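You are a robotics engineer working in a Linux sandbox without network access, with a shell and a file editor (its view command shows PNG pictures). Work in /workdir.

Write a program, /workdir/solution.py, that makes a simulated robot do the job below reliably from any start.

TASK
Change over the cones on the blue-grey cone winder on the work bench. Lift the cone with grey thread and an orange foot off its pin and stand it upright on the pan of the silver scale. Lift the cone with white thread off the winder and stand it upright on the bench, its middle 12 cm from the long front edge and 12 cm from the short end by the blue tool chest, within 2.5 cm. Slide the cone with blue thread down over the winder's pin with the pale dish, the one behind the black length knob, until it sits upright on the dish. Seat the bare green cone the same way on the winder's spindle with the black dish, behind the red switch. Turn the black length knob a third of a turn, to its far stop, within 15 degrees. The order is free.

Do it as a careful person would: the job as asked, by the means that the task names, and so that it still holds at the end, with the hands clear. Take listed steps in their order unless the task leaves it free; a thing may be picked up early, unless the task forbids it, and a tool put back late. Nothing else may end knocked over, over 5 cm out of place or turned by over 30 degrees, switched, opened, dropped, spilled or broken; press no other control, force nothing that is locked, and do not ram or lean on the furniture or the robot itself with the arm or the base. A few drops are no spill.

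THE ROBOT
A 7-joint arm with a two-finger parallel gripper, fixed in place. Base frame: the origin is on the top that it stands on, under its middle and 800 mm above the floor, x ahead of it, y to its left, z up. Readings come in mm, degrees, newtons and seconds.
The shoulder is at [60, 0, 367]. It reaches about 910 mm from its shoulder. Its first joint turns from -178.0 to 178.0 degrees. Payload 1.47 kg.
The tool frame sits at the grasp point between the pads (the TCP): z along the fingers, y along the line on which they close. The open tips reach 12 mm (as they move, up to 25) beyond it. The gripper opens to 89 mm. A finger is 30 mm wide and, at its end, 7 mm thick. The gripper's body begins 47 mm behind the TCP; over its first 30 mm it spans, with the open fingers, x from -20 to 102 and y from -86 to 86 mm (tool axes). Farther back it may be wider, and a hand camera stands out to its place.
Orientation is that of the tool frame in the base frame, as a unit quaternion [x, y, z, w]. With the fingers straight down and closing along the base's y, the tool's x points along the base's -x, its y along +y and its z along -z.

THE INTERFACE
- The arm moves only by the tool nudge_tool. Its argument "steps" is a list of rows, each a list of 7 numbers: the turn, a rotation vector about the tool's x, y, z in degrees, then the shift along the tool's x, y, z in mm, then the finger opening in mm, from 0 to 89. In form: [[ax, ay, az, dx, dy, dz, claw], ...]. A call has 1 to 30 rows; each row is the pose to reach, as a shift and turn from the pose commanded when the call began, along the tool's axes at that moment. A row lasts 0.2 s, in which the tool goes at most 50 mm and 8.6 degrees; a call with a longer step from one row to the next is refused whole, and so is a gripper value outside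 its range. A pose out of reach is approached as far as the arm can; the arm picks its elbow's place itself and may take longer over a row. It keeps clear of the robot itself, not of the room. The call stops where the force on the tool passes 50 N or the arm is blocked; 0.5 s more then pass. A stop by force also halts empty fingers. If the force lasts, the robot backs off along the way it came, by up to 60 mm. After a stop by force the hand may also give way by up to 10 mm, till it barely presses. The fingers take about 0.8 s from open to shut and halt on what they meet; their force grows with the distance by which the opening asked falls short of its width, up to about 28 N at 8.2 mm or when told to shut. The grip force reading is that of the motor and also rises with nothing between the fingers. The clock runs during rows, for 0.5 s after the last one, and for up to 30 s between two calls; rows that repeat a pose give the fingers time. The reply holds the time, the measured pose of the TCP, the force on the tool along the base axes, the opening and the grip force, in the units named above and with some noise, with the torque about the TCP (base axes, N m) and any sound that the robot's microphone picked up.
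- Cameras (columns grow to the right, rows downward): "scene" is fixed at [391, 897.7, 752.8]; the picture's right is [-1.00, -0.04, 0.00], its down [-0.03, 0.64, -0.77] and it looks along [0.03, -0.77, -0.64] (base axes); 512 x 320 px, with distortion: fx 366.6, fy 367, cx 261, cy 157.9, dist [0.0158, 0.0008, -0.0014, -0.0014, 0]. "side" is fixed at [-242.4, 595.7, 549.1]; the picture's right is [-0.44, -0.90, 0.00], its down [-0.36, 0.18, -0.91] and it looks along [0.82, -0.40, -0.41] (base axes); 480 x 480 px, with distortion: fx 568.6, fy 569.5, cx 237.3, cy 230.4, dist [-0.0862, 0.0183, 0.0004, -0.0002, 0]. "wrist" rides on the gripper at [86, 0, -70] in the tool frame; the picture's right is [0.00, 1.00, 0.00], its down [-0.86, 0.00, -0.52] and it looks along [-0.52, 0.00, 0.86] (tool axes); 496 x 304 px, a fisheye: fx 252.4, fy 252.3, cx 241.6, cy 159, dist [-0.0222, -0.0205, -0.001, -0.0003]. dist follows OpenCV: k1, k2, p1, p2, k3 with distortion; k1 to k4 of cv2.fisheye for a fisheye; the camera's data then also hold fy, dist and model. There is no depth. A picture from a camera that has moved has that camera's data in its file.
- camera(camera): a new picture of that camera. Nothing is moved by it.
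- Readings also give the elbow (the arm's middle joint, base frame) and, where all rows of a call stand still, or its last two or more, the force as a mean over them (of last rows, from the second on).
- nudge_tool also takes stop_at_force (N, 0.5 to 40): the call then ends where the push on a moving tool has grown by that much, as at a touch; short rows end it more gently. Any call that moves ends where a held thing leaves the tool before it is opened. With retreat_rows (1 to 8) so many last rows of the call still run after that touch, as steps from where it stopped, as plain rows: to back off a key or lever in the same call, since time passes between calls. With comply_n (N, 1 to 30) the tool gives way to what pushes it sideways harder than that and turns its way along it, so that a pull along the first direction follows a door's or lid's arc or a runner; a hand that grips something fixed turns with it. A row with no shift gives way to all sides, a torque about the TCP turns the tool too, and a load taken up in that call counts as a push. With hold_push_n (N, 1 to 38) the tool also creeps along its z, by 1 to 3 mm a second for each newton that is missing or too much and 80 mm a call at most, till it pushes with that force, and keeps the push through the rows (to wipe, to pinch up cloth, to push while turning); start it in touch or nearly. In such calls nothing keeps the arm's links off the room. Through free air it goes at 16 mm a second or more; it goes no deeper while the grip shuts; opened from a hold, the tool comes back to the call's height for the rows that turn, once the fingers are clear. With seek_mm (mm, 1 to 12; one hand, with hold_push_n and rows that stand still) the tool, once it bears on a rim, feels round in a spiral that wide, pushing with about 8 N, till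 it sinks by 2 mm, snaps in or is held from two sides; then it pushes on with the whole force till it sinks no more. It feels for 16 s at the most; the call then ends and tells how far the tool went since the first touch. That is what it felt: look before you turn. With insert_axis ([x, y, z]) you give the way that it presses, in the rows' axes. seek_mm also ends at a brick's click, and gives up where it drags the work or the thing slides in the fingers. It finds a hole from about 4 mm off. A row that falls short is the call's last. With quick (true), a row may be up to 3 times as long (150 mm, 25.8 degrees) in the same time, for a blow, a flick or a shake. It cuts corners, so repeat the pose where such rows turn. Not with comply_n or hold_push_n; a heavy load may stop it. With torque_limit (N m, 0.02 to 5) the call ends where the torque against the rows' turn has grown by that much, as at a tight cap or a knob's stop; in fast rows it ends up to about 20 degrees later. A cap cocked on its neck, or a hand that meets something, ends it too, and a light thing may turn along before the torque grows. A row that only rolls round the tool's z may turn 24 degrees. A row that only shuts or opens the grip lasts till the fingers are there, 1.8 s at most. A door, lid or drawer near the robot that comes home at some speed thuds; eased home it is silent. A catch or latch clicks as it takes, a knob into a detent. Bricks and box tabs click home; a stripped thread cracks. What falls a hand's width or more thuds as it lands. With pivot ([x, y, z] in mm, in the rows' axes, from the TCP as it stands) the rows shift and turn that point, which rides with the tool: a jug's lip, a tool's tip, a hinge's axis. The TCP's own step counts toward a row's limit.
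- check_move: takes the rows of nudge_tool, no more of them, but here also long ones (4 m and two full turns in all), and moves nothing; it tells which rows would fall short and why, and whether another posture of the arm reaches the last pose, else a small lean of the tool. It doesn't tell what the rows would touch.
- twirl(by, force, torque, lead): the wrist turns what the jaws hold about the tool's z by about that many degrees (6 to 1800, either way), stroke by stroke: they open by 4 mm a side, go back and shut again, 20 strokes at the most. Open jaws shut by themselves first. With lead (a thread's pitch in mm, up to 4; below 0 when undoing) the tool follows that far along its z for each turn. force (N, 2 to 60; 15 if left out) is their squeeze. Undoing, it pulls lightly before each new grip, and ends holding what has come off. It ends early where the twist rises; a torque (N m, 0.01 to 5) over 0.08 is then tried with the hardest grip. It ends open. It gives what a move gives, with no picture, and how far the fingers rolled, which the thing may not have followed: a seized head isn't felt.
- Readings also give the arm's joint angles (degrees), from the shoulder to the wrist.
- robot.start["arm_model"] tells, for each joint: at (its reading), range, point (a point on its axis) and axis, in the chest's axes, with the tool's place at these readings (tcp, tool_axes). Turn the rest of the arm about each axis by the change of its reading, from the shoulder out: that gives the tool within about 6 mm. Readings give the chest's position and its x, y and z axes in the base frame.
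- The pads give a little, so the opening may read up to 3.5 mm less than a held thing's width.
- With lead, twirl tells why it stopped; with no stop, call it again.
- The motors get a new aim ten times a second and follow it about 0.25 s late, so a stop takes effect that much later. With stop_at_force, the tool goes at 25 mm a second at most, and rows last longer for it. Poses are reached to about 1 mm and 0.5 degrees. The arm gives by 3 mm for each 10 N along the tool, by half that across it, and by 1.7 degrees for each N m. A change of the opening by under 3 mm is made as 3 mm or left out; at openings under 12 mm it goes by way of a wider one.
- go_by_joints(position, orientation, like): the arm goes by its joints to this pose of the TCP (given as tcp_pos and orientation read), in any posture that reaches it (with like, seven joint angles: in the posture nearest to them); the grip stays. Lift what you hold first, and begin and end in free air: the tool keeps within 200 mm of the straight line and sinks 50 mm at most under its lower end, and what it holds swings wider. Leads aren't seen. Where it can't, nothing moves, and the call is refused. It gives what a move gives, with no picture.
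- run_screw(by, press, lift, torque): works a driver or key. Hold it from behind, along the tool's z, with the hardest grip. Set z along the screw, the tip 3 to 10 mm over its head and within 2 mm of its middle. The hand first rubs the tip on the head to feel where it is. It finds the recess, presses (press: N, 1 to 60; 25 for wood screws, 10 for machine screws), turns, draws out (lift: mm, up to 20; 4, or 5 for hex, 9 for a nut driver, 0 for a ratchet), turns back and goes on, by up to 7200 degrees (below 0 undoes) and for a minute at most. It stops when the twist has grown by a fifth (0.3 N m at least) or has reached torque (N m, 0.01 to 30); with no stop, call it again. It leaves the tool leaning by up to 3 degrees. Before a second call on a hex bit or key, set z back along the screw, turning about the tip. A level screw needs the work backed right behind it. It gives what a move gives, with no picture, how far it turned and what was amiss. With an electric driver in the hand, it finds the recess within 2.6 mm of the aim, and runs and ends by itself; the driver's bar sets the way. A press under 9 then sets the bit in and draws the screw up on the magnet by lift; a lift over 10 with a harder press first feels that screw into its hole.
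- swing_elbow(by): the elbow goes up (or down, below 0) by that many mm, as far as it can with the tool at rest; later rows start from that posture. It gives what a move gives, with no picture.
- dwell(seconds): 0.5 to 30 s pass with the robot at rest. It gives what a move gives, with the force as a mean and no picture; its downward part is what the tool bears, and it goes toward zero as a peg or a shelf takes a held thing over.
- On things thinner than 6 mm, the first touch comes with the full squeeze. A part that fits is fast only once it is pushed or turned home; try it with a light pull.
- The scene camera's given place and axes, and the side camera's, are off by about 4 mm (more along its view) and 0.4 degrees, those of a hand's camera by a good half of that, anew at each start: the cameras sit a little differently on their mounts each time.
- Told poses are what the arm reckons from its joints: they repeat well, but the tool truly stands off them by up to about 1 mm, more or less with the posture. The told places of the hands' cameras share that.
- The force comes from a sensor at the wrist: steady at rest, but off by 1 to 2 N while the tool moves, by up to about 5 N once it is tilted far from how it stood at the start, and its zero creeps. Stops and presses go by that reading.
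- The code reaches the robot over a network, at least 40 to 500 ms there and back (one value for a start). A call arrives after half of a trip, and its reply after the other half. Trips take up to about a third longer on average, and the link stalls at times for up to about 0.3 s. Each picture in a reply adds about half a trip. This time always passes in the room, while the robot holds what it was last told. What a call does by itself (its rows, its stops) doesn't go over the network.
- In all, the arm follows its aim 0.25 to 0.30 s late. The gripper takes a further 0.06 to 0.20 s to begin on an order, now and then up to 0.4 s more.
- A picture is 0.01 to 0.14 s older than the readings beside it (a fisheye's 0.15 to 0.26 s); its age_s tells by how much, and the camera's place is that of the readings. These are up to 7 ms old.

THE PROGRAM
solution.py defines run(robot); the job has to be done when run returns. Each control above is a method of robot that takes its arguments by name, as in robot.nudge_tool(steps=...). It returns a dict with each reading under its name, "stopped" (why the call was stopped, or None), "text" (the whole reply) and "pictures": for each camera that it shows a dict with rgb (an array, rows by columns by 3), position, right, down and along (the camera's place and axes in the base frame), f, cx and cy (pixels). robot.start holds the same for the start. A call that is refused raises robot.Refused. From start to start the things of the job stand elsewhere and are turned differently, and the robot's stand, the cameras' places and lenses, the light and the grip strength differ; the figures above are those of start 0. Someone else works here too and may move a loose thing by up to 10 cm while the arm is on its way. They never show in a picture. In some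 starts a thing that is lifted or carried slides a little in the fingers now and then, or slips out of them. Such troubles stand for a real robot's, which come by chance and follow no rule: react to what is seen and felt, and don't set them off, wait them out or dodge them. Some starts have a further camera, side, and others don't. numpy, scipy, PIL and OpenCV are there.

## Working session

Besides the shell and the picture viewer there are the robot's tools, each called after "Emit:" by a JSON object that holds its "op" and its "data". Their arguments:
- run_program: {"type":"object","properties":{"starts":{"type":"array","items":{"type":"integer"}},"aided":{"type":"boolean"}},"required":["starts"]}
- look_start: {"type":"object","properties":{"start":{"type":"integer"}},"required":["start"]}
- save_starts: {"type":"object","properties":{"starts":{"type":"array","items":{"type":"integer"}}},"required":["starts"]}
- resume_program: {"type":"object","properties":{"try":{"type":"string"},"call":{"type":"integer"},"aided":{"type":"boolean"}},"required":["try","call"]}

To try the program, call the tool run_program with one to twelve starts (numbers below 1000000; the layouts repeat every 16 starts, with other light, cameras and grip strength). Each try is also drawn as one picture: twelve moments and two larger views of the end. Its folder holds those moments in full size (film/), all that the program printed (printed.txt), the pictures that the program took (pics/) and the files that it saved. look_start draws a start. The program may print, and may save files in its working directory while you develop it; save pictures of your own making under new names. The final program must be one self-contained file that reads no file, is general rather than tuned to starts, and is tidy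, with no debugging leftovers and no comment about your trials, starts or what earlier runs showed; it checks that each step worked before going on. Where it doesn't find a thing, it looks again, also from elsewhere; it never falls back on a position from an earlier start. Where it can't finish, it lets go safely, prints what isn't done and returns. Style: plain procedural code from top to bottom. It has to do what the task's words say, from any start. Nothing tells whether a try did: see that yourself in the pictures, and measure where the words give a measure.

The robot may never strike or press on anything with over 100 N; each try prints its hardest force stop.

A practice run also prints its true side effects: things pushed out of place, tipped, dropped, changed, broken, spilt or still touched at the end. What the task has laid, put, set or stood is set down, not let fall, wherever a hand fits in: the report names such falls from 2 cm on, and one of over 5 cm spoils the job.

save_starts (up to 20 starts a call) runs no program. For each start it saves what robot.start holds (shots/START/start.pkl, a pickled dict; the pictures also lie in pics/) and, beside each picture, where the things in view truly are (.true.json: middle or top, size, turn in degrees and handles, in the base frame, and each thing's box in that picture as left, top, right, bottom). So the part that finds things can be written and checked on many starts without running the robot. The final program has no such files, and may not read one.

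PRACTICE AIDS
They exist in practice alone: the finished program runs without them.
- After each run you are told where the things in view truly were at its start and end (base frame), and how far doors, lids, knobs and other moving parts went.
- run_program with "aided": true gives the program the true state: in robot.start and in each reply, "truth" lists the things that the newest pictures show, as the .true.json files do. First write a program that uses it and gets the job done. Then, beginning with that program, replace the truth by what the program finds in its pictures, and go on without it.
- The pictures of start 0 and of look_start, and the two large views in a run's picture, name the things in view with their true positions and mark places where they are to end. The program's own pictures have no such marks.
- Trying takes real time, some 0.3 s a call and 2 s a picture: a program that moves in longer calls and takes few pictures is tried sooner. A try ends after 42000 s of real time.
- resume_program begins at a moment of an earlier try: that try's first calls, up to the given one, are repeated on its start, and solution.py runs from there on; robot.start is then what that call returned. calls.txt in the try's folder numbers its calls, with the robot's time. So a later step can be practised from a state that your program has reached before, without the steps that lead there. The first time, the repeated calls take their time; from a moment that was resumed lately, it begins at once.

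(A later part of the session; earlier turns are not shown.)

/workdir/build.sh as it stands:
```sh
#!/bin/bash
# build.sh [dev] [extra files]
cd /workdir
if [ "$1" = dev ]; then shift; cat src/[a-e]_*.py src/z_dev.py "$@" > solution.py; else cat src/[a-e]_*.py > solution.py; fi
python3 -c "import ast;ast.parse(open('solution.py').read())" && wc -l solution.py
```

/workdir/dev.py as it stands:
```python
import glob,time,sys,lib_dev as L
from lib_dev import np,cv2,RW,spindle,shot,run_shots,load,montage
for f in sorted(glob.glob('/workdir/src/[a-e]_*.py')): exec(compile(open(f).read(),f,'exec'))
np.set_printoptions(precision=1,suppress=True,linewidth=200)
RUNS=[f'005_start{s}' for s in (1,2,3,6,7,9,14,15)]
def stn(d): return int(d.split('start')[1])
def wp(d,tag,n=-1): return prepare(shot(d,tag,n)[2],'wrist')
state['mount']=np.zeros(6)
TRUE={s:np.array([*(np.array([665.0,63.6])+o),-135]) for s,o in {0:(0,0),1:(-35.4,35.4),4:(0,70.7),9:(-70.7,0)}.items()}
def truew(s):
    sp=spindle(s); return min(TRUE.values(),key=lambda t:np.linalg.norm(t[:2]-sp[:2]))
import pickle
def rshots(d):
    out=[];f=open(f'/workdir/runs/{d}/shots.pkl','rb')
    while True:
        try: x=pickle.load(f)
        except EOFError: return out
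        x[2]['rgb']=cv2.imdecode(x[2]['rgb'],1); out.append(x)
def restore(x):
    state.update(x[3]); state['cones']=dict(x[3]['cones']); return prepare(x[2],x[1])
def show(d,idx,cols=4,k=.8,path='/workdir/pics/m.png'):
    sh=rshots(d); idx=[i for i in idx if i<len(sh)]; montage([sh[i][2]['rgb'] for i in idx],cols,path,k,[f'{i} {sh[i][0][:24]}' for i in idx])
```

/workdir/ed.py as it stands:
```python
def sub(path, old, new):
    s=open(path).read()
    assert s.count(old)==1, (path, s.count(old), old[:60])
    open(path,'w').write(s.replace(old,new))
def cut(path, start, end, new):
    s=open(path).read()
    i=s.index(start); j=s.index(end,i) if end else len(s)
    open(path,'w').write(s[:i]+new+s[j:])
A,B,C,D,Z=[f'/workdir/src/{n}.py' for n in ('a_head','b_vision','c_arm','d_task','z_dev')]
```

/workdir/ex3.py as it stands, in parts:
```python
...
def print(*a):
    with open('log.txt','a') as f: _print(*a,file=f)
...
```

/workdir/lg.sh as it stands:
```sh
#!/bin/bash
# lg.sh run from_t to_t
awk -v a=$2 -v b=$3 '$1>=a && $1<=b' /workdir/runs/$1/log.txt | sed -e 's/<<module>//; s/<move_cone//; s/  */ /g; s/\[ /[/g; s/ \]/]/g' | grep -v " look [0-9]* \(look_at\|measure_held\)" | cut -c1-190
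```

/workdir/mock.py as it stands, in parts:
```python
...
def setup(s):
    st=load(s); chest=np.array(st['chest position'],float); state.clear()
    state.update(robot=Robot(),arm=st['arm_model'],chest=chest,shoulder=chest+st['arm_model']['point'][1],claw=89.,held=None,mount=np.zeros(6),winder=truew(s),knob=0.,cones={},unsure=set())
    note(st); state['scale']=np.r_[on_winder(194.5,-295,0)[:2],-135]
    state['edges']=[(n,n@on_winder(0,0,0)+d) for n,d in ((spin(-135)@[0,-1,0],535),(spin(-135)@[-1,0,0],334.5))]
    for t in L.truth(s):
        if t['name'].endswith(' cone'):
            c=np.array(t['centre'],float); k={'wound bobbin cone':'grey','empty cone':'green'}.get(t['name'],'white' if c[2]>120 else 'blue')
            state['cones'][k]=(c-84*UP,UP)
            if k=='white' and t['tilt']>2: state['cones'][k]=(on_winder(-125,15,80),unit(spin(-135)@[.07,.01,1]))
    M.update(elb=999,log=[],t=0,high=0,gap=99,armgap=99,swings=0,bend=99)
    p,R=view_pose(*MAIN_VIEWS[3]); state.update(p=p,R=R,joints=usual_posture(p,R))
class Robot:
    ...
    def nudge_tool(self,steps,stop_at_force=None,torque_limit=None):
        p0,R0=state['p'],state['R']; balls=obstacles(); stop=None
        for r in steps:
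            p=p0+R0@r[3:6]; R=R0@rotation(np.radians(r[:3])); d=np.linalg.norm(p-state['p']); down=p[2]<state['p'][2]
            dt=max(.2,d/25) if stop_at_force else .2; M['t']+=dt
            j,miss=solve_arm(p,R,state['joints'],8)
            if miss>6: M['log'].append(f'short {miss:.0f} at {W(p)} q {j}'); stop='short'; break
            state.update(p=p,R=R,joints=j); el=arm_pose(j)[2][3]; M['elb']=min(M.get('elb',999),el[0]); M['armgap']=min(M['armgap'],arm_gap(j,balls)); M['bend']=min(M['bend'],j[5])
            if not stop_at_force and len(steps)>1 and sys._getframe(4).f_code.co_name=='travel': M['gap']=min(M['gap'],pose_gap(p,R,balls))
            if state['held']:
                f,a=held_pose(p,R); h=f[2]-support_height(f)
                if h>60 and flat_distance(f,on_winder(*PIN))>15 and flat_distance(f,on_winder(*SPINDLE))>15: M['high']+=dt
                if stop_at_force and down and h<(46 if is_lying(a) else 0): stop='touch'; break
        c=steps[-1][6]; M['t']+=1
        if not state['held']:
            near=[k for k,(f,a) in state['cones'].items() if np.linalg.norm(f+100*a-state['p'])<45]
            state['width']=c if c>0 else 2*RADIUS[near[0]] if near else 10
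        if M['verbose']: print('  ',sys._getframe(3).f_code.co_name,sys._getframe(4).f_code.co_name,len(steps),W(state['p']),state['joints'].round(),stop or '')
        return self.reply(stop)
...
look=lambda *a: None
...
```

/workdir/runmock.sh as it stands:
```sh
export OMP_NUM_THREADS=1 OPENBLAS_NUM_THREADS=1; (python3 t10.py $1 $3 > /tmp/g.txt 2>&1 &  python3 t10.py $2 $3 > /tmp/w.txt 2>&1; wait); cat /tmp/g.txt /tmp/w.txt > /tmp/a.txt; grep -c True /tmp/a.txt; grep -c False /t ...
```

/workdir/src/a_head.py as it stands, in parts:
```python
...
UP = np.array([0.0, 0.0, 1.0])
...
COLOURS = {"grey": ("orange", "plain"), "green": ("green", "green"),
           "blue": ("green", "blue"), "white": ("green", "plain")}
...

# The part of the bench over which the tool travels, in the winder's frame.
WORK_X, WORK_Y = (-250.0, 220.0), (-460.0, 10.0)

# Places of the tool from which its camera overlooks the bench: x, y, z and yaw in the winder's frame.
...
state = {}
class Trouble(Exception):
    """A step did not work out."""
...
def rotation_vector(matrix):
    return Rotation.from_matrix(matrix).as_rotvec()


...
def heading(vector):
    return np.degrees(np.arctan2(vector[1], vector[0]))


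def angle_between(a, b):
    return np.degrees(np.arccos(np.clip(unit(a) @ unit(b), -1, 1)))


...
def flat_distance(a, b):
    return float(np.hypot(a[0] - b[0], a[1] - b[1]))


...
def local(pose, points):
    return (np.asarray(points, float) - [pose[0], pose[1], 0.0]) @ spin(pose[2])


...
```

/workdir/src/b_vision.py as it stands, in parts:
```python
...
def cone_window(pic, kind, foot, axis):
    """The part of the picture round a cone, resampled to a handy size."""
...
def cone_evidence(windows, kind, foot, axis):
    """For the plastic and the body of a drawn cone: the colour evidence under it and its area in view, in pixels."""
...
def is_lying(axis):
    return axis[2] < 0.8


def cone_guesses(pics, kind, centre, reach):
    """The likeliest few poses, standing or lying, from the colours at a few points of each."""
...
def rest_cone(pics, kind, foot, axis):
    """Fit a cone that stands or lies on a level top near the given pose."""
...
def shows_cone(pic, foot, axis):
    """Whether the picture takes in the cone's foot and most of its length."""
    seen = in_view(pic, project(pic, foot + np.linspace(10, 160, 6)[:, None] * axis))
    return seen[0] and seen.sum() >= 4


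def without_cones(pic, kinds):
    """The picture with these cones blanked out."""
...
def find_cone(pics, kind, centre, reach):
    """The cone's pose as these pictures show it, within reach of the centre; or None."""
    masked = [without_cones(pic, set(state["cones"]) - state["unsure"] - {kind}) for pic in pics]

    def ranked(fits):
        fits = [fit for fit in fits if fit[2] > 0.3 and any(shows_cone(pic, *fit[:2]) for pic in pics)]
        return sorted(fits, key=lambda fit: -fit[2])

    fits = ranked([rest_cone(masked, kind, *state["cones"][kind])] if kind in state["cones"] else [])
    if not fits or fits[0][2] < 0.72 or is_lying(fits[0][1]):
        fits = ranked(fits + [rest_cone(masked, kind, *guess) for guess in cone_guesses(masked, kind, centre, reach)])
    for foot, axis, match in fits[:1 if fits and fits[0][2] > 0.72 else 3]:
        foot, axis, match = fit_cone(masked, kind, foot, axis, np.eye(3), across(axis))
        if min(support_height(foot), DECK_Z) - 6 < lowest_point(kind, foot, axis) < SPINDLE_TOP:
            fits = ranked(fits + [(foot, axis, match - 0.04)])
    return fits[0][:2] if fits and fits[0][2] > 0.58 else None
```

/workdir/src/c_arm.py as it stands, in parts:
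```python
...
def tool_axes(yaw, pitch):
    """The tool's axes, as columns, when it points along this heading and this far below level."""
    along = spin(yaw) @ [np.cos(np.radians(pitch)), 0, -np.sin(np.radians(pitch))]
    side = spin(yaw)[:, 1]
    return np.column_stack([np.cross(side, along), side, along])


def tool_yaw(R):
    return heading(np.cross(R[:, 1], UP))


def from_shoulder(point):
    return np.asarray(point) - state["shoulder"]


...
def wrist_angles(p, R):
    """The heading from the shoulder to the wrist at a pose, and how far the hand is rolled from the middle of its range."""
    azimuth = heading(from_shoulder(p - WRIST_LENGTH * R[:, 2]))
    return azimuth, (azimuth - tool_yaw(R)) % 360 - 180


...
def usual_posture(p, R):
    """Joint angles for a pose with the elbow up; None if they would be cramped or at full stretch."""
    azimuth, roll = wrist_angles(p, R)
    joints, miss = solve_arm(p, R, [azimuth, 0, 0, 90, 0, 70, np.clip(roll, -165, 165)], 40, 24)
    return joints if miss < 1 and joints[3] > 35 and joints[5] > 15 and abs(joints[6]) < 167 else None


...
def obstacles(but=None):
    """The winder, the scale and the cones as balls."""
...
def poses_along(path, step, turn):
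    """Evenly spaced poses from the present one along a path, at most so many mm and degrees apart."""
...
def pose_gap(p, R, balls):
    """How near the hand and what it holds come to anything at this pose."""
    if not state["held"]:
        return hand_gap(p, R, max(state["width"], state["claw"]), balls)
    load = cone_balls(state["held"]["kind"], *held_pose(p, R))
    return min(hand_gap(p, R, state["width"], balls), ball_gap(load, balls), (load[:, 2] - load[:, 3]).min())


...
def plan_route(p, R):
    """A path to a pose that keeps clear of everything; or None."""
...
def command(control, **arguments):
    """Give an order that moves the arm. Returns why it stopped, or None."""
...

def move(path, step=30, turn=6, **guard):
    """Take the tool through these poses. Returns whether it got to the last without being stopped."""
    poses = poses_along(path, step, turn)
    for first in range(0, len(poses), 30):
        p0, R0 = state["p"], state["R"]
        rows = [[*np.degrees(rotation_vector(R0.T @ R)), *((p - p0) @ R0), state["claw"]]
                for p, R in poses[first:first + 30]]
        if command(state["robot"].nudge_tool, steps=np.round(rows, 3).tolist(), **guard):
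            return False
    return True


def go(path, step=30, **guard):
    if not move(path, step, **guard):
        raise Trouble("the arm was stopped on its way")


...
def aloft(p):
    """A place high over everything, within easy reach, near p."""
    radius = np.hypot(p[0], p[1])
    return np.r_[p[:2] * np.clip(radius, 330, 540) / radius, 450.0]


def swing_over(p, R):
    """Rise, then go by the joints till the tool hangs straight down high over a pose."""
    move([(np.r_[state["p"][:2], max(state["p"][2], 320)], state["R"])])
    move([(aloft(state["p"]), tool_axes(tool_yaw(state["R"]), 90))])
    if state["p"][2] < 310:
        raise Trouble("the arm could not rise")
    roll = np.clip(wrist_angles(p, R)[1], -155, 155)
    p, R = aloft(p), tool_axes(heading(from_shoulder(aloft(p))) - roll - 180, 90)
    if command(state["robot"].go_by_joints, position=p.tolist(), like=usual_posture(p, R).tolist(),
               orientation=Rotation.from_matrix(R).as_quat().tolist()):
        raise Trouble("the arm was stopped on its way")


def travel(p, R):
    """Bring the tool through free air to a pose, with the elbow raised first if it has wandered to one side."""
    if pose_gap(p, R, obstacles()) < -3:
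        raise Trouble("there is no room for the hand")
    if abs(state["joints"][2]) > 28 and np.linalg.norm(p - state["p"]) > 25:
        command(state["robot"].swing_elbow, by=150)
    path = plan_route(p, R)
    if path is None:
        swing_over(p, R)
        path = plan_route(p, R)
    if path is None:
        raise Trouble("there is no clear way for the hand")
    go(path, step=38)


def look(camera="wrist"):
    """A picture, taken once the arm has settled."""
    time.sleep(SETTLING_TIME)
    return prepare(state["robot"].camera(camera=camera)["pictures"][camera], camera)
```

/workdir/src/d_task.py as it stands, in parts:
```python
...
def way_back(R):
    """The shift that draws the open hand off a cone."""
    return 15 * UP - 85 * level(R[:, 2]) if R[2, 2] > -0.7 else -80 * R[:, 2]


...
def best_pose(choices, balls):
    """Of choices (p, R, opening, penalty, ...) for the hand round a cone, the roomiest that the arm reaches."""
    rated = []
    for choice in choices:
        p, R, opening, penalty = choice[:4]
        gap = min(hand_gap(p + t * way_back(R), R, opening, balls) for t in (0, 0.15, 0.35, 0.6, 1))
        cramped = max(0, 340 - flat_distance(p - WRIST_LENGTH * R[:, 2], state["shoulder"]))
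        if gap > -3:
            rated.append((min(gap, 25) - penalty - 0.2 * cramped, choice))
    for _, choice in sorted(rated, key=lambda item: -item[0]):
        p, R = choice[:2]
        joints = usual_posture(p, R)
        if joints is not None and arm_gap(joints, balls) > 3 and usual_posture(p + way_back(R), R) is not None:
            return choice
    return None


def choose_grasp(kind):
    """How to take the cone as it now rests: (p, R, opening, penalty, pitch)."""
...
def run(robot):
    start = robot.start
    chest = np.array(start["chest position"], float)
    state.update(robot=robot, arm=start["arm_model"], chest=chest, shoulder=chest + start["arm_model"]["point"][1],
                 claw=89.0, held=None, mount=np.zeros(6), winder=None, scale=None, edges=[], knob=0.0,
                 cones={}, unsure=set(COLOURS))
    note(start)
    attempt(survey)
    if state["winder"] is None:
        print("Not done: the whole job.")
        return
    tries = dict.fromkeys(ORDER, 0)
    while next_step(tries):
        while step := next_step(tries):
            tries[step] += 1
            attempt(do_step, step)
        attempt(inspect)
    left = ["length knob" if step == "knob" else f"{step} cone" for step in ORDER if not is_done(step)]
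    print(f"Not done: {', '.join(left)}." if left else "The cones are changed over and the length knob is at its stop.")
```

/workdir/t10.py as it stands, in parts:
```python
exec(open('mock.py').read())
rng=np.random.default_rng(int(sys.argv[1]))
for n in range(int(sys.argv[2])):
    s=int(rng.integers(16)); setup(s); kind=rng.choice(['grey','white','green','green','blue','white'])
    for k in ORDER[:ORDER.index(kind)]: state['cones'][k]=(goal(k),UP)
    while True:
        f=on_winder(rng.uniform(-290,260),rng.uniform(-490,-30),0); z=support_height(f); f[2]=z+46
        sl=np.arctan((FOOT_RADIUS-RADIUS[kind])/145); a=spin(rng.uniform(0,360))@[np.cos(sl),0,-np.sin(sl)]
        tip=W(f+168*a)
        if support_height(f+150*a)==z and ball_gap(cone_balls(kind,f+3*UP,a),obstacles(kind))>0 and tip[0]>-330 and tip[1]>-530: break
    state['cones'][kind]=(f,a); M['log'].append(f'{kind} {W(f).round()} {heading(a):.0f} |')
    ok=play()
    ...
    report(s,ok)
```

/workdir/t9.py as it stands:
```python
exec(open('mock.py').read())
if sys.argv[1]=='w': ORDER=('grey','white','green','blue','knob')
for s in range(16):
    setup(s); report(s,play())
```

```bash
cd /workdir && cat > e2.py <<'EOF'
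exec(open('ed.py').read())
sub(A,'''# The part of the bench over which the tool travels, in the winder's frame.
WORK_X, WORK_Y = (-250.0, 220.0), (-460.0, 10.0)
''','''# The part of the bench over which the tool travels, in the winder's frame, and the height up to which
# other things may stand beside and behind it.
WORK_X, WORK_Y, CLUTTER_Z = (-250.0, 220.0), (-460.0, 10.0), 300.0
''')
cut(C,'def move(path','def go(path','''def move(path, step=30, turn=6, **guard):
    """Take the tool through these poses. Returns whether it got to the last without being stopped."""
    poses = poses_along(path, step, turn)
    for first in range(0, len(poses), 30):
        p0, R0, stretch = state["p"], state["R"], poses[first:first + 30]
        rows = [[*np.degrees(rotation_vector(R0.T @ R)), *((p - p0) @ R0), state["claw"]] for p, R in stretch]
        stopped = command(state["robot"].nudge_tool, steps=np.round(rows, 3).tolist(), **guard)
        if stopped or np.linalg.norm(state["p"] - stretch[-1][0]) > 30:
            return False
    return True


''')
cut(C,'def swing_over','def look(','''def swing_over(p, R):
    """Rise, then go by the joints till the tool hangs straight down high over a pose."""
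    move([(np.r_[state["p"][:2], max(state["p"][2], CLUTTER_Z + 20)], state["R"])])
    if state["p"][2] < CLUTTER_Z - 50:
        raise Trouble("the arm could not rise")
    move([(aloft(state["p"]), tool_axes(tool_yaw(state["R"]), 90))])
    roll = np.clip(wrist_angles(p, R)[1], -155, 155)
    p, R = aloft(p), tool_axes(heading(from_shoulder(aloft(p))) - roll - 180, 90)
    joints = usual_posture(p, R)
    if joints is None or state["p"][2] < CLUTTER_Z + 10:
        raise Trouble("the arm could not swing over")
    if command(state["robot"].go_by_joints, position=p.tolist(), like=joints.tolist(),
               orientation=Rotation.from_matrix(R).as_quat().tolist()):
        raise Trouble("the arm was stopped on its way")


def in_clutter(p):
    """Whether a place is low beside or behind the work area, among things whose shapes are not known."""
    x, y, z = local(state["winder"], p)
    return z < CLUTTER_Z and max(WORK_X[0] - x, x - WORK_X[1], y - WORK_Y[1]) > 55


def travel(p, R):
    """Bring the tool through free air to a pose, with the elbow raised first if it has wandered to one side.

    It goes over the top where the direct way is closed, has ended in a stop or leads through clutter.
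    In clutter it feels its way, and gives up a place on the way to which it has been stopped twice.
    """
    stops = sum(np.linalg.norm(p - aim) < 20 for aim in state["not_reached"])
    cluttered = in_clutter(p) or in_clutter(state["p"])
    if pose_gap(p, R, obstacles()) < -3 or (stops > 1 and in_clutter(p)):
        raise Trouble("there is no room for the hand")
    if abs(state["joints"][2]) > 28 and np.linalg.norm(p - state["p"]) > 25 and not in_clutter(state["p"]):
        command(state["robot"].swing_elbow, by=150)
    path = None if stops or (cluttered and flat_distance(p, state["p"]) > 150) else plan_route(p, R)
    if path is None:
        swing_over(p, R)
        path = plan_route(p, R)
    if path is None:
        raise Trouble("there is no clear way for the hand")
    guard = {"stop_at_force": 12} if in_clutter(p) or in_clutter(state["p"]) else {}
    if not move(path, step=38, **guard):
        state["not_reached"].append(p)
        raise Trouble("the arm was stopped on its way")
    state["not_reached"] = [aim for aim in state["not_reached"] if np.linalg.norm(p - aim) > 20]


''')
sub(D,'cones={}, unsure=set(COLOURS))','cones={}, unsure=set(COLOURS), not_reached=[])')
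EOF
python3 e2.py && sed -i "s/knob=0.,cones={},unsure=set())/knob=0.,cones={},unsure=set(),not_reached=[])/; s/sys._getframe(4).f_code.co_name=='travel'/sys._getframe(3).f_code.co_name=='travel'/" mock.py && ./build.sh dev && export OMP_NUM_THREADS=1 OPENBLAS_NUM_THREADS=1 && python3 t9.py g | cut -c1-110 && bash runmock.sh 31 32 25
```

```text
1611 solution.py
0 True t 158 high 9.9 gap 23 arm 44 elb -14 swings 0 grey -31/90:31 -31/90:50 -31/90:31 -31/90:31 -13/90:50 wh
1 True t 155 high 9.5 gap 24 arm 44 elb -25 swings 0 grey -28/90:32 -28/90:50 -28/90:32 -28/90:32 -4/90:50 whi
2 True t 156 high 9.9 gap 24 arm 44 elb -25 swings 0 grey -28/90:32 -28/90:50 -28/90:32 -28/90:32 -4/90:50 whi
3 True t 156 high 10.1 gap 23 arm 44 elb -14 swings 0 grey -31/90:31 -31/90:50 -31/90:31 -31/90:31 -13/90:50 w
4 True t 148 high 8.2 gap 23 arm 44 elb 23 swings 0 grey -25/90:32 -25/90:50 -25/90:32 -25/90:32 -2/90:50 whit
5 True t 156 high 9.7 gap 23 arm 44 elb -14 swings 0 grey -31/90:31 -31/90:50 -31/90:31 -31/90:31 -13/90:50 wh
6 True t 158 high 9.7 gap 23 arm 44 elb -14 swings 0 grey -31/90:31 -31/90:50 -31/90:31 -31/90:31 -13/90:50 wh
7 True t 149 high 8.2 gap 24 arm 44 elb -25 swings 0 grey -28/90:32 -28/90:50 -28/90:32 -28/90:32 -4/90:50 whi
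8 True t 156 high 9.9 gap 24 arm 44 elb -25 swings 0 grey -28/90:32 -28/90:50 -28/90:32 -28/90:32 -4/90:50 whi
9 True t 155 high 9.9 gap 23 arm 44 elb -79 swings 0 grey -31/90:32 -31/90:50 -31/90:32 -31/90:32 -6/90:50 whi
10 True t 156 high 10.1 gap 23 arm 44 elb -14 swings 0 grey -31/90:31 -31/90:50 -31/90:31 -31/90:31 -13/90:50 
11 True t 159 high 9.7 gap 23 arm 40 elb 23 swings 0 grey -25/90:32 -25/90:50 -25/90:32 -25/90:32 -2/90:50 whi
12 True t 154 high 9.7 gap 23 arm 44 elb -79 swings 0 grey -31/90:32 -31/90:50 -31/90:32 -31/90:32 -6/90:50 wh
13 True t 154 high 9.7 gap 24 arm 44 elb -25 swings 0 grey -28/90:32 -28/90:50 -28/90:32 -28/90:32 -4/90:50 wh
14 True t 149 high 8.4 gap 24 arm 44 elb -25 swings 0 grey -28/90:32 -28/90:50 -28/90:32 -28/90:32 -4/90:50 wh
15 True t 148 high 8.8 gap 23 arm 44 elb 23 swings 0 grey -25/90:32 -25/90:50 -25/90:32 -25/90:32 -2/90:50 whi
50
0
 4 Trouble: there is no room for the hand at the blue cone's place.
```

```bash
cd /workdir && cat > e3.py <<'EOF'
exec(open('ed.py').read())
sub(C,'''    if state["p"][2] < CLUTTER_Z - 50:
        raise Trouble("the arm could not rise")
''','')
EOF
python3 e3.py && ./build.sh dev src/x_tip.py
```

```text
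1636 solution.py
```

Emit:
{"op": "run_program", "data": {"starts": [6,22,11,13], "aided": true}}

```text
start 6: the program ran to its end; ended at 354 s after 161 calls; force stops 0; side effects: wound cone tipped; gauge plunger was changed; wound cone was dropped, not set down; picture: runs/013_start6/film.png
truly, at the start (base frame, mm): wound bobbin cone middle [665.0, 64.0, 169.0], turned -135.0 degrees; bench scale pan top [331.0, 122.0, 18.0], turned -135.0 degrees; thread cone middle [791.0, 184.0, 163.0], turned -40.0 degrees; work bench top top [156.0, -14.0, 0.0], turned -135.0 degrees; thread cone middle [449.0, 407.0, 84.0], turned -164.0 degrees; winder supply pin top [785.0, 184.0, 79.0], turned -135.0 degrees; empty cone middle [339.0, 339.0, 84.0], turned -135.0 degrees; winder spindle seat top [665.0, 64.0, 85.0], turned -135.0 degrees; winder length dial middle [711.0, 279.0, 88.0], turned to 0.0 degrees (shut 0.0, open 120.0); winder switch middle [562.0, 131.0, 88.0], turned to 0.0 degrees (shut 0.0, open 60.0); bench scale middle [318.0, 134.0, 9.0], turned -135.0 degrees; gauge plunger middle [325.0, -113.0, 183.0], slid to 49.8 (shut 0.0, open 50.0); bench scale tare button middle [218.0, 156.0, 19.0], slid to -0.0 (shut 0.0, open 2.0); thickness gauge needle middle [299.0, -91.0, 135.0], turned to 298.8 degrees (shut -5.0, open 305.0); winder spindle middle [665.0, 64.0, 98.0], turned to 0.0 degrees (shut 0.0, open 360.0)
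truly, at the end (base frame, mm): wound bobbin cone middle [208.0, -31.0, 34.0], turned 144.0 degrees; bench scale pan top [331.0, 122.0, 18.0], turned -135.0 degrees; thread cone middle [524.0, 508.0, 84.0], turned -47.0 degrees; work bench top top [156.0, -14.0, 0.0], turned -135.0 degrees; thread cone middle [785.0, 183.0, 163.0], turned 168.0 degrees; winder supply pin top [785.0, 184.0, 79.0], turned -135.0 degrees; empty cone middle [666.0, 65.0, 169.0], turned 180.0 degrees; winder spindle seat top [665.0, 64.0, 85.0], turned -135.0 degrees; winder length dial middle [711.0, 279.0, 88.0], turned to 120.0 degrees (shut 0.0, open 120.0); winder switch middle [562.0, 131.0, 88.0], turned to 0.0 degrees (shut 0.0, open 60.0); bench scale middle [318.0, 134.0, 9.0], turned -135.0 degrees
truly, parts that move: winder length dial turns from 0 (shut) to 120 (open) degrees: 0 at the start, 0 to 120 on the way, 120 at the end; winder switch turns from 0 (shut) to 60 (open) degrees: 0 at the start, 0 to 0 on the way, 0 at the end; gauge plunger slides from 0 (shut) to 50 (open) mm: 49.8 at the start, -0 to 49.8 on the way, -0 at the end; bench scale tare button slides from 0 (shut) to 2 (open) mm: -0 at the start, -0 to -0 on the way, -0 at the end; thickness gauge needle turns from -5 (shut) to 305 (open) degrees: 298.8 at the start, -0 to 298.8 on the way, -0 at the end; winder spindle turns from 0 (shut) to 360 (open) degrees: 0 at the start, -0.3 to 0.2 on the way, 0.2 at the end; bench power switch turns from 0 (shut) to 90 (open) degrees: 90 at the start, 90 to 90 on the way, 90 at the end; printer lid turns from 0 (shut) to 105 (open) degrees: -0 at the start, -0 to -0 on the way, -0 at the end
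Trouble: TEST: grey tipped at [ 129. -130.  154.].
Trouble: the arm was stopped on its way.
Trouble: the arm was stopped on its way.
Trouble: there is no room for the hand.
Trouble: there is no room for the hand.
Trouble: there is no room for the hand.
Trouble: there is no room for the hand.
Trouble: there is no room for the hand.
Trouble: there is no room for the hand.
Not done: grey cone.

start 22: the program ran to its end; ended at 395 s after 194 calls; force stops 0; side effects: none; picture: runs/013_start22/film.png
truly, at the start (base frame, mm): wound bobbin cone middle [665.0, 64.0, 169.0], turned -135.0 degrees; bench scale pan top [331.0, 122.0, 18.0], turned -135.0 degrees; thread cone middle [791.0, 184.0, 163.0], turned -40.0 degrees; work bench top top [156.0, -14.0, 0.0], turned -135.0 degrees; thread cone middle [449.0, 407.0, 84.0], turned -164.0 degrees; winder supply pin top [785.0, 184.0, 79.0], turned -135.0 degrees; empty cone middle [339.0, 339.0, 84.0], turned -135.0 degrees; winder spindle seat top [665.0, 64.0, 85.0], turned -135.0 degrees; winder length dial middle [711.0, 279.0, 88.0], turned to 0.0 degrees (shut 0.0, open 120.0); gauge plunger middle [325.0, -113.0, 183.0], slid to 49.8 (shut 0.0, open 50.0); bench power switch middle [580.0, -311.0, 144.0], turned to 90.0 degrees (shut 0.0, open 90.0); winder switch middle [562.0, 131.0, 88.0], turned to 0.0 degrees (shut 0.0, open 60.0); winder spindle middle [665.0, 64.0, 98.0], turned to 0.0 degrees (shut 0.0, open 360.0); winder plug middle [635.0, -211.0, 70.0], turned -135.0 degrees; cone winder cord middle [645.0, -112.0, 9.0]
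truly, at the end (base frame, mm): wound bobbin cone middle [331.0, 121.0, 102.0], turned -118.0 degrees; bench scale pan top [331.0, 122.0, 18.0], turned -135.0 degrees; thread cone middle [521.0, 509.0, 84.0], turned -53.0 degrees; work bench top top [156.0, -14.0, 0.0], turned -135.0 degrees; thread cone middle [784.0, 185.0, 163.0], turned 170.0 degrees; winder supply pin top [785.0, 184.0, 79.0], turned -135.0 degrees; empty cone middle [664.0, 65.0, 169.0], turned -131.0 degrees; winder spindle seat top [665.0, 64.0, 85.0], turned -135.0 degrees; winder length dial middle [711.0, 279.0, 88.0], turned to 120.0 degrees (shut 0.0, open 120.0); winder switch middle [562.0, 131.0, 88.0], turned to 0.0 degrees (shut 0.0, open 60.0); bench scale middle [318.0, 134.0, 9.0], turned -135.0 degrees
truly, parts that move: winder length dial turns from 0 (shut) to 120 (open) degrees: 0 at the start, 0 to 120 on the way, 120 at the end; gauge plunger slides from 0 (shut) to 50 (open) mm: 49.8 at the start, 49.8 to 49.8 on the way, 49.8 at the end; bench power switch turns from 0 (shut) to 90 (open) degrees: 90 at the start, 90 to 90 on the way, 90 at the end; winder switch turns from 0 (shut) to 60 (open) degrees: 0 at the start, 0 to 0 on the way, 0 at the end; winder spindle turns from 0 (shut) to 360 (open) degrees: 0 at the start, -1.7 to 0.6 on the way, -1.7 at the end; bench scale tare button slides from 0 (shut) to 2 (open) mm: -0 at the start, -0 to -0 on the way, -0 at the end; thickness gauge needle turns from -5 (shut) to 305 (open) degrees: 298.8 at the start, 298.8 to 298.8 on the way, 298.8 at the end
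Trouble: TEST: green tipped at [  92. -333.   80.].
Trouble: the blue cone slipped out of the fingers.
The cones are changed over and the length knob is at its stop.

start 11: the program ran to its end; ended at 490 s after 291 calls; force stops 0; side effects: wound cone tipped; wound cone was dropped, not set down; picture: runs/013_start11/film.png
truly, at the start (base frame, mm): wound bobbin cone middle [665.0, 134.0, 169.0], turned -135.0 degrees; bench scale pan top [331.0, 192.0, 18.0], turned -135.0 degrees; thread cone middle [785.0, 255.0, 163.0], turned -135.0 degrees; work bench top top [156.0, 57.0, 0.0], turned -135.0 degrees; thread cone middle [490.0, 436.0, 84.0], turned -101.0 degrees; winder supply pin top [785.0, 255.0, 79.0], turned -135.0 degrees; empty cone middle [317.0, 426.0, 84.0], turned 137.0 degrees; winder spindle seat top [665.0, 134.0, 85.0], turned -135.0 degrees; winder length dial middle [711.0, 350.0, 88.0], turned to 0.0 degrees (shut 0.0, open 120.0); gauge plunger middle [325.0, -42.0, 183.0], slid to 49.8 (shut 0.0, open 50.0); bench power switch middle [580.0, -240.0, 144.0], turned to 90.0 degrees (shut 0.0, open 90.0); winder plug middle [635.0, -140.0, 70.0], turned -135.0 degrees; rubber stamp middle [389.0, -262.0, 39.0], turned -45.0 degrees; winder spindle middle [665.0, 134.0, 98.0], turned to 0.0 degrees (shut 0.0, open 360.0); printer lid middle [341.0, -369.0, 97.0], turned to -0.0 degrees (shut 0.0, open 105.0); cone winder cord middle [645.0, -42.0, 9.0]
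truly, at the end (base frame, mm): wound bobbin cone middle [495.0, 47.0, 34.0], turned 77.0 degrees; bench scale pan top [331.0, 192.0, 18.0], turned -135.0 degrees; thread cone middle [525.0, 579.0, 84.0], turned -104.0 degrees; work bench top top [156.0, 57.0, 0.0], turned -135.0 degrees; thread cone middle [785.0, 253.0, 163.0], turned -130.0 degrees; winder supply pin top [785.0, 255.0, 79.0], turned -135.0 degrees; empty cone middle [665.0, 135.0, 169.0], turned 88.0 degrees; winder spindle seat top [665.0, 134.0, 85.0], turned -135.0 degrees; winder length dial middle [711.0, 350.0, 88.0], turned to 120.0 degrees (shut 0.0, open 120.0); winder switch middle [562.0, 202.0, 88.0], turned to 0.0 degrees (shut 0.0, open 60.0); bench scale middle [318.0, 205.0, 9.0], turned -135.0 degrees
truly, parts that move: winder length dial turns from 0 (shut) to 120 (open) degrees: 0 at the start, 0 to 120 on the way, 120 at the end; gauge plunger slides from 0 (shut) to 50 (open) mm: 49.8 at the start, 49.8 to 49.8 on the way, 49.8 at the end; bench power switch turns from 0 (shut) to 90 (open) degrees: 90 at the start, 90 to 90 on the way, 90 at the end; winder spindle turns from 0 (shut) to 360 (open) degrees: 0 at the start, -1.2 to 0 on the way, -0.9 at the end; printer lid turns from 0 (shut) to 105 (open) degrees: -0 at the start, -0 to -0 on the way, -0 at the end; winder switch turns from 0 (shut) to 60 (open) degrees: 0 at the start, 0 to 0 on the way, 0 at the end; bench scale tare button slides from 0 (shut) to 2 (open) mm: -0 at the start, -0 to -0 on the way, -0 at the end; thickness gauge needle turns from -5 (shut) to 305 (open) degrees: 298.8 at the start, 298.8 to 298.8 on the way, 298.8 at the end
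Trouble: TEST: grey tipped at [ 126. -155.  153.].
Trouble: the white cone slipped out of the fingers.
Trouble: the white cone has slid in the fingers.
Trouble: the white cone has slid in the fingers.
Trouble: the green cone is not where it was.
Trouble: the grey cone does not keep still.
Trouble: the grey cone does not keep still.
Trouble: the grey cone does not keep still.
Trouble: the grey cone does not keep still.
Trouble: the grey cone does not keep still.
Trouble: the grey cone does not keep still.
Trouble: the grey cone does not keep still.
Trouble: the grey cone does not keep still.
Not done: grey cone.

start 13: the program ran to its end; ended at 284 s after 167 calls; force stops 0; side effects: none; picture: runs/013_start13/film.png
truly, at the start (base frame, mm): wound bobbin cone middle [629.0, 99.0, 169.0], turned -135.0 degrees; bench scale pan top [296.0, 157.0, 18.0], turned -135.0 degrees; thread cone middle [749.0, 219.0, 163.0], turned -135.0 degrees; work bench top top [120.0, 21.0, 0.0], turned -135.0 degrees; thread cone middle [467.0, 382.0, 84.0], turned -135.0 degrees; winder supply pin top [749.0, 219.0, 79.0], turned -135.0 degrees; empty cone middle [331.0, 351.0, 84.0], turned 33.0 degrees; winder spindle seat top [629.0, 99.0, 85.0], turned -135.0 degrees; winder length dial middle [675.0, 315.0, 88.0], turned to 0.0 degrees (shut 0.0, open 120.0); winder switch middle [527.0, 166.0, 88.0], turned to 0.0 degrees (shut 0.0, open 60.0); bench scale middle [283.0, 170.0, 9.0], turned -135.0 degrees; gauge plunger middle [290.0, -78.0, 183.0], slid to 49.8 (shut 0.0, open 50.0); winder spindle middle [629.0, 99.0, 98.0], turned to 0.0 degrees (shut 0.0, open 360.0); bench scale tare button middle [183.0, 192.0, 19.0], slid to -0.0 (shut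 0.0, open 2.0)
truly, at the end (base frame, mm): wound bobbin cone middle [294.0, 156.0, 102.0], turned -112.0 degrees; bench scale pan top [296.0, 157.0, 18.0], turned -135.0 degrees; thread cone middle [487.0, 543.0, 84.0], turned -101.0 degrees; work bench top top [120.0, 21.0, 0.0], turned -135.0 degrees; thread cone middle [750.0, 218.0, 163.0], turned -160.0 degrees; winder supply pin top [749.0, 219.0, 79.0], turned -135.0 degrees; empty cone middle [629.0, 99.0, 169.0], turned 97.0 degrees; winder spindle seat top [629.0, 99.0, 85.0], turned -135.0 degrees; winder length dial middle [675.0, 315.0, 88.0], turned to 120.0 degrees (shut 0.0, open 120.0); winder switch middle [527.0, 166.0, 88.0], turned to 0.0 degrees (shut 0.0, open 60.0); bench scale middle [283.0, 170.0, 9.0], turned -135.0 degrees
truly, parts that move: winder length dial turns from 0 (shut) to 120 (open) degrees: 0 at the start, 0 to 120 on the way, 120 at the end; winder switch turns from 0 (shut) to 60 (open) degrees: 0 at the start, 0 to 0 on the way, 0 at the end; gauge plunger slides from 0 (shut) to 50 (open) mm: 49.8 at the start, 49.8 to 49.8 on the way, 49.8 at the end; winder spindle turns from 0 (shut) to 360 (open) degrees: 0 at the start, -0.2 to 1 on the way, 1 at the end; bench scale tare button slides from 0 (shut) to 2 (open) mm: -0 at the start, -0 to -0 on the way, -0 at the end; thickness gauge needle turns from -5 (shut) to 305 (open) degrees: 298.8 at the start, 298.8 to 298.8 on the way, 298.8 at the end; bench power switch turns from 0 (shut) to 90 (open) degrees: 90 at the start, 90 to 90 on the way, 90 at the end
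Trouble: TEST: green tipped at [  61. -206.  128.].
The cones are changed over and the length knob is at its stop.
```

```bash
cd /workdir && t=$(grep "keep still" runs/013_start11/log.txt | head -1 | awk '{print int($1)}'); ./lg.sh 013_start11 $((t-28)) $((t+1)) | grep -v "look " | cut -c1-175; echo; t=$(grep "arm was stopped" runs/013_start6/log.txt | head -1 | awk '{print int($1)}'); ./lg.sh 013_start6 $((t-25)) $((t+1)) | grep -v "look " | cut -c1-175
```

```text
203.5 #113 lower_onto<put<put n 21 [-0.4 2.1 236.3] yaw -26 pitch 90 F [0.1, 0.0, 0.0] w 32.3 q [24 35 -15 84 9 62 -148] 
207.2 #114 lower_onto<put<put n 19 [-1.5 2.1 213.3] yaw -26 pitch 90 F [0.0, 0.6, 0.5] w 32.3 q [23 37 -14 86 10 59 -148] stopped in row 15: the force on the tool changed by a
207.2 measure_held ([0.97], '[3. -0. 123.5] pitch 90.0 foot [-0.1 -0.9 89.8] tilt 0.2 ERR [-2. 0.8 3.8] true tilt 1') (0.1s)
209.2 #116 set_fingers<release<put n 1 [-1.5 2.1 213.3] yaw -26 pitch 90 F [0.1, 0.4, 0.0] w 52.5 q [23 37 -14 86 10 59 -148] 
211.1 #117 release<put<put n 6 [-0.9 1.9 293.4] yaw -26 pitch 90 F [0.1, 0.3, -0.1] w 52.5 q [22 32 -14 79 8 70 -146] 
211.1 find_cone ('green', 1, [0.89, 0.97], '[-0.6 0.2 85.] tilt 0.0 ERR [-0.2 0.3 0.] true tilt 0') (0.1s)
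211.1 next_step grey (0.0s)
211.1 best_pose yaw 152 pitch 88 z 46 open 78 gap 29.8 (0.1s)
211.1 best_pose yaw -32 pitch 90 z 225 open 78 gap 50.0 (0.0s)
211.1 plan_route [[99, -59, 266], [200, -121, 225]] gap 33 (0.1s)
214.3 #119 travel<approach<take n 7 [199.8 -121.5 223.6] yaw -32 pitch 90 F [0.0, 0.4, -0.1] w 78.4 q [25 -7 -13 144 -2 43 -134] 
214.3 find_cone ('grey', 1, [0.91, 0.91, 0.91], '[203.5 -126.4 46.] tilt 98.2 ERR [-137.5 72.8 -0.] true tilt 97') (0.4s)
214.3 find_cone ('grey', 1, [0.91, 0.91, 0.92], '[203.7 -126.1 46.] tilt 98.2 ERR [-137.5 72.5 -0.] true tilt 97') (0.3s)
214.3 best_pose yaw -30 pitch 70 z 47 open 78 gap 0.7 (0.1s)
214.3 best_pose yaw -82 pitch 90 z 225 open 78 gap 50.0 (0.0s)
214.3 plan_route [[198, -154, 224], [191, -250, 225]] gap 50 (0.0s)
218.8 #122 travel<approach<take n 9 [190.5 -249.3 224.7] yaw -82 pitch 90 F [0.1, 0.0, 0.3] w 78.4 q [31 -15 0 151 0 44 -67] 
218.8 find_cone ('grey', 1, [0.72, 0.78, 0.78], '[195.4 -150.7 75.1] tilt 110.0 ERR [-153.1 71.5 12.4] true tilt 97') (0.5s)
218.8 find_cone ('grey', 1, [0.74, 0.78, 0.78], '[194.2 -151.1 75.1] tilt 110.0 ERR [-152.2 74.2 12.4] true tilt 97') (0.5s)
218.8 best_pose yaw -17 pitch 72 z 56 open 78 gap 8.6 (0.1s)
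218.8 best_pose yaw -90 pitch 90 z 238 open 78 gap 50.0 (0.0s)
218.8 plan_route [[191, -251, 228], [193, -256, 238]] gap 50 (0.0s)
222.3 #125 travel<approach<take n 2 [193.4 -255.7 238.2] yaw -90 pitch 90 F [0.3, 0.0, -0.1] w 78.4 q [31 -18 1 151 1 47 -58] 
222.3 find_cone ('grey', 1, [0.8, 0.8, 0.8], '[205.7 -141.1 46.] tilt 98.2 ERR [-3.4 2.2 -0.] true tilt 97') (0.3s)
222.3 find_cone ('grey', 1, [0.81, 0.81, 0.81], '[205.8 -140.9 46.] tilt 98.2 ERR [-3.3 2. -0.] true tilt 97') (0.4s)
222.3 best_pose yaw 151 pitch 88 z 46 open 78 gap 29.8 (0.1s)
222.3 best_pose yaw -31 pitch 90 z 225 open 78 gap 50.0 (0.0s)
222.3 plan_route [[195, -223, 235], [198, -123, 225]] gap 50 (0.0s)
227.2 #128 travel<approach<take n 10 [198.1 -123.5 224.2] yaw -31 pitch 90 F [0.1, 0.3, 0.1] w 78.4 q [29 -7 -17 143 -3 44 -135] 
227.2 find_cone ('grey', 1, [0.91, 0.91, 0.91], '[204.3 -126.5 46.] tilt 98.2 ERR [-137.6 73.3 -0.] true tilt 97') (0.4s)
227.2 find_cone ('grey', 1, [0.92, 0.92, 0.92], '[203.6 -126.5 46.] tilt 98.2 ERR [-137.5 73.2 -0.] true tilt 97') (0.3s)
227.2 TROUBLE the grey cone does not keep still
227.2 next_step grey (0.0s)
227.2 best_pose yaw -30 pitch 70 z 47 open 78 gap 0.7 (0.1s)
227.2 best_pose yaw -82 pitch 90 z 225 open 78 gap 50.0 (0.0s)
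227.2 plan_route [[196, -155, 224], [191, -251, 225]] gap 50 (0.0s)

212.3 #102 lower_onto<put<put n 11 [-169.7 -0.2 196.2] yaw -20 pitch 28 F [-0.2, -0.6, -2.1] w 61.2 q [33 49 -18 86 -93 27 -52] 
216.6 #103 lower_onto<put<put n 19 [-169.7 0.4 169.6] yaw -20 pitch 28 F [-0.8, -0.5, 0.6] w 61.2 q [33 52 -18 84 -94 27 -50] stopped in row 17: the force on the tool changed 
216.6 measure_held ([0.96], '[79.9 -0. 43.6] pitch 28.0 foot [-169.9 1.3 78.6] tilt 0.1 ERR [1.8 -0.4 -0.4] true tilt 0') (0.1s)
219.2 #105 set_fingers<release<put n 1 [-169.9 0.5 169.5] yaw -20 pitch 28 F [0.1, -0.5, 0.0] w 79.6 q [33 52 -18 84 -94 27 -50] 
221.4 #106 release<put<put n 6 [-134. -77. 184.6] yaw -20 pitch 28 F [0.0, -0.8, -0.2] w 79.6 q [42 40 -18 101 -98 33 -43] 
221.4 find_cone ('blue', 1, [0.93, 0.93], '[-169.9 1.5 79.] tilt 0.0 ERR [1.8 -0.5 0.] true tilt 0') (0.1s)
221.4 next_step grey (0.0s)
221.4 best_pose yaw 56 pitch 60 z 45 open 78 gap 7.7 (0.1s)
221.4 best_pose yaw -129 pitch 90 z 225 open 78 gap 50.0 (0.0s)
221.4 plan_route [[-34, -125, 195], [267, -270, 225]] gap 49 (0.1s)
227.8 #108 travel<approach<take n 21 [268. -270.3 226.1] yaw -129 pitch 90 F [0.0, 0.3, 0.4] w 76.8 q [26 -44 -12 170 -10 54 -28] 
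227.8 find_cone ('grey', 1, [0.85, 0.85, 0.86], '[306.1 -265.6 46.] tilt 98.2 ERR [0.6 1.8 -0.] true tilt 97') (0.4s)
227.8 find_cone ('grey', 1, [0.85, 0.85, 0.86], '[306.2 -265.6 46.] tilt 98.2 ERR [0. 2.2 -0.] true tilt 97') (0.4s)
227.8 best_pose yaw 55 pitch 60 z 45 open 78 gap 7.7 (0.1s)
227.8 plan_route [[299, -256, 198], [391, -211, 114]] gap 34 (0.1s)
236.8 #111 travel<take n 30 [349.9 -229.5 149.6] yaw 110 pitch 70 F [0.1, 0.5, 0.3] w 76.8 q [-11 -17 13 167 -4 50 73] stopped in row 22: the force on the tool changed by as m
236.8 TROUBLE the arm was stopped on its way
236.8 next_step grey (0.0s)
236.8 best_pose yaw 55 pitch 60 z 45 open 78 gap 7.7 (0.1s)
236.8 best_pose yaw -128 pitch 90 z 225 open 78 gap 50.0 (0.0s)
236.8 plan_route [[329, -241, 168], [266, -273, 225]] gap 39 (0.0s)
```

```bash
cd /workdir && ./build.sh dev >/dev/null; cat > t23.py <<'EOF'
exec(open('dev.py').read())
d='013_start11'
sh=rshots(d)
idx=[i for i,x in enumerate(sh) if x[0].startswith('look_at_cone') and 'grey' in x[3]['cones'] and is_lying(x[3]['cones']['grey'][1]) and flat_distance(x[3]['p'],x[3]['cones']['grey'][0])<150]
idx=idx[:6:2]; print(idx)
show(d,idx,cols=3,k=1)
for i in idx:
    pic=restore(sh[i]); kind='grey'
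    masked=[without_cones(pic,set(state['cones'])-state['unsure']-{kind})]
    prior=rest_cone(masked,kind,*state['cones'][kind])
    def ev(f):
        w=[cone_window(masked[0],kind,*f[:2])]; return np.r_[cone_evidence(w,kind,*f[:2])].round()
    print(i,'prior',local(state['winder'],prior[0]),round(heading(prior[1])),round(prior[2],3),shows_cone(pic,*prior[:2]),ev(prior))
    for g in cone_guesses(masked,kind,state['cones'][kind][0],170):
        f=rest_cone(masked,kind,*g)
        print('    ',local(state['winder'],f[0]),round(heading(f[1])),round(f[2],3), shows_cone(pic,*f[:2]),ev(f))
EOF
python3 t23.py
```

```text
[53, 55, 57]
53 prior [ 207.3 -138.3   46. ] -29 0.891 True [3149.   -0. 3496. 3385.]
     [203.4 -93.    0. ] 0 -0.021 True [ 702. -776. 2638. 5079.]
     [ 203.5 -126.3   46. ] 151 0.911 True [2209.  -26. 2352. 4038.]
     [ 206.9 -138.    46. ] -29 0.891 True [3146.   -0. 3493. 3375.]
     [ 203.6 -126.4   46. ] 152 0.912 True [2200.  -21. 2350. 4034.]
     [ 203.4 -126.1   46. ] 152 0.91 True [2210.  -32. 2350. 4051.]
     [ 203.5 -126.4   46. ] 152 0.912 True [2203.  -22. 2352. 4040.]
55 prior [ 205.6 -138.8   46. ] 164 0.638 True [1319.  -64. 1929. 4993.]
     [208.2 -93.1   0. ] 0 0.14 True [ 844. -606. 1704. 2940.]
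     [208.5 -91.4   0. ] 0 0.141 True [ 813. -576. 1693. 2901.]
     [ 206.1 -140.7   46. ] -29 0.78 False [2241.   -0. 2832.  858.]
     [ 205.8 -139.3   46. ] 163 0.635 True [1313.  -55. 1944. 5025.]
     [ 205.5 -140.3   46. ] 160 0.619 True [1309.  -59. 1995. 5136.]
     [ 189.4 -128.4   46. ] 50 0.169 True [ 297.  -35. 1507. 4315.]
     [ 205.8 -140.6   46. ] -30 0.778 False [2240.   -0. 2845.  830.]
57 prior [ 193.4 -150.1   75.1] 164 0.719 True [1405.  -11. 1902. 4797.]
     [225.9 -81.4   0. ] 0 0.272 False [ 835. -455. 1375. 1612.]
     [ 205.8 -141.2   46. ] -29 0.802 True [2117.   -0. 2602. 1610.]
     [ 204.1 -140.7   46. ] 155 0.626 True [1236.  -51. 1862. 4793.]
     [ 205.7 -141.1   46. ] -29 0.803 True [2114.   -0. 2600. 1622.]
     [ 207.9 -126.9   46. ] -161 0.58 True [ 930.  -77. 1450. 3342.]
     [ 205.  -129.9   46. ] -102 0.394 True [1046.  -52. 2491. 1611.]
```

View /workdir/pics/m.png

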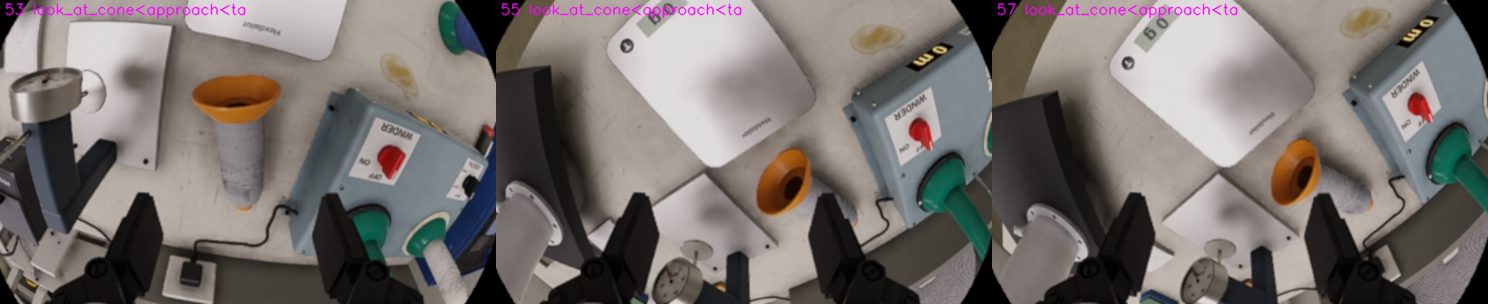

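```bash
cd /workdir && cat > e4.py <<'EOF'
exec(open('ed.py').read())
sub(B,'''    if not fits or fits[0][2] < 0.72 or is_lying(fits[0][1]):
        fits = ranked(fits + [rest_cone(masked, kind, *guess) for guess in cone_guesses(masked, kind, centre, reach)])
''','''    unmoved = bool(fits) and fits[0][2] > 0.72
    if not unmoved or is_lying(fits[0][1]):
        guesses = [guess for guess in cone_guesses(masked, kind, centre, reach) if not (unmoved and is_lying(guess[1]))]
        fits = ranked(fits + [rest_cone(masked, kind, *guess) for guess in guesses])
''')
cut(C,'def in_clutter','def travel','''def in_clutter(p):
    """How far a place lies in among the unknown things beside and behind the work area; 0 if it is clear of them."""
    x, y, z = local(state["winder"], p)
    return max(0, min(CLUTTER_Z - z, max(WORK_X[0] - x, x - WORK_X[1], y - WORK_Y[1]) - 55))


''')
sub(D,'''            rated.append((min(gap, 25) - penalty - 0.2 * cramped, choice))
''','''            rated.append((min(gap, 25) - penalty - 0.2 * cramped - 0.4 * in_clutter(p + way_back(R)), choice))
''')
EOF
python3 e4.py && cat > t24.py <<'EOF'
exec(open('dev.py').read())
for d,idx,kind in (('013_start11',(53,),'grey'),('010_start205',(30,31),'green')):
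    sh=rshots(d)
    for i in idx:
        pic=restore(sh[i]); r=find_cone([pic],kind,state['cones'][kind][0],170)
        print(d,i,r and (local(state['winder'],r[0]),round(heading(r[1])),round(angle_between(r[1],UP))))
sh=rshots('013_start6')
x=[x for x in sh if x[0].startswith('look_at_cone') and is_lying(x[3]['cones'].get('grey',(0,UP))[1]) and flat_distance(x[3]['p'],x[3]['cones']['grey'][0])<150][1]
restore(x); state['not_reached']=[]
g=choose_grasp('grey'); print(local(state['winder'],g[0]),local(state['winder'],g[0]+way_back(g[1])),tool_yaw(g[1]),g[2:])
EOF
python3 t24.py; export OMP_NUM_THREADS=1 OPENBLAS_NUM_THREADS=1; python3 t9.py g | awk '{print $2,$4,$8,$14}' | sort | uniq -c | head -20; bash runmock.sh 41 42 25
```

```text
013_start11 53 (array([ 207.3, -138.3,   46. ]), -29, 98)
010_start205 30 (array([  16.4, -310.8,    0. ]), 0, 0)
010_start205 31 (array([  16.5, -310.8,    0. ]), 0, 0)
[ 398.3 -249.4   44.5] [ 390.4 -210.6  114.1] 55.43743439568554 (78.0, 4.5, 190)
      2 True 148 23 0
      2 True 149 24 0
      1 True 154 23 0
      1 True 154 24 0
      1 True 155 23 0
      1 True 155 24 0
      3 True 156 23 0
      2 True 156 24 0
      2 True 158 23 0
      1 True 159 23 0
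49
1
 4 Trouble: there is no room for the hand at the blue cone's place.
10 Trouble: there is no room to take the green cone.
 1 4 False t 63 high 2.8 gap 31 arm 53 elb 126 swings 0 green [127. -37.  46.] -23 | blue green knob
 1 15 True t 177 high 18.7 gap 25 arm 44 elb -49 swings 12 white [ 253. -149.   46.] -130 | green blue white 52/75:14 168/2:40 white 3/35:33 13/35:42 knob
```

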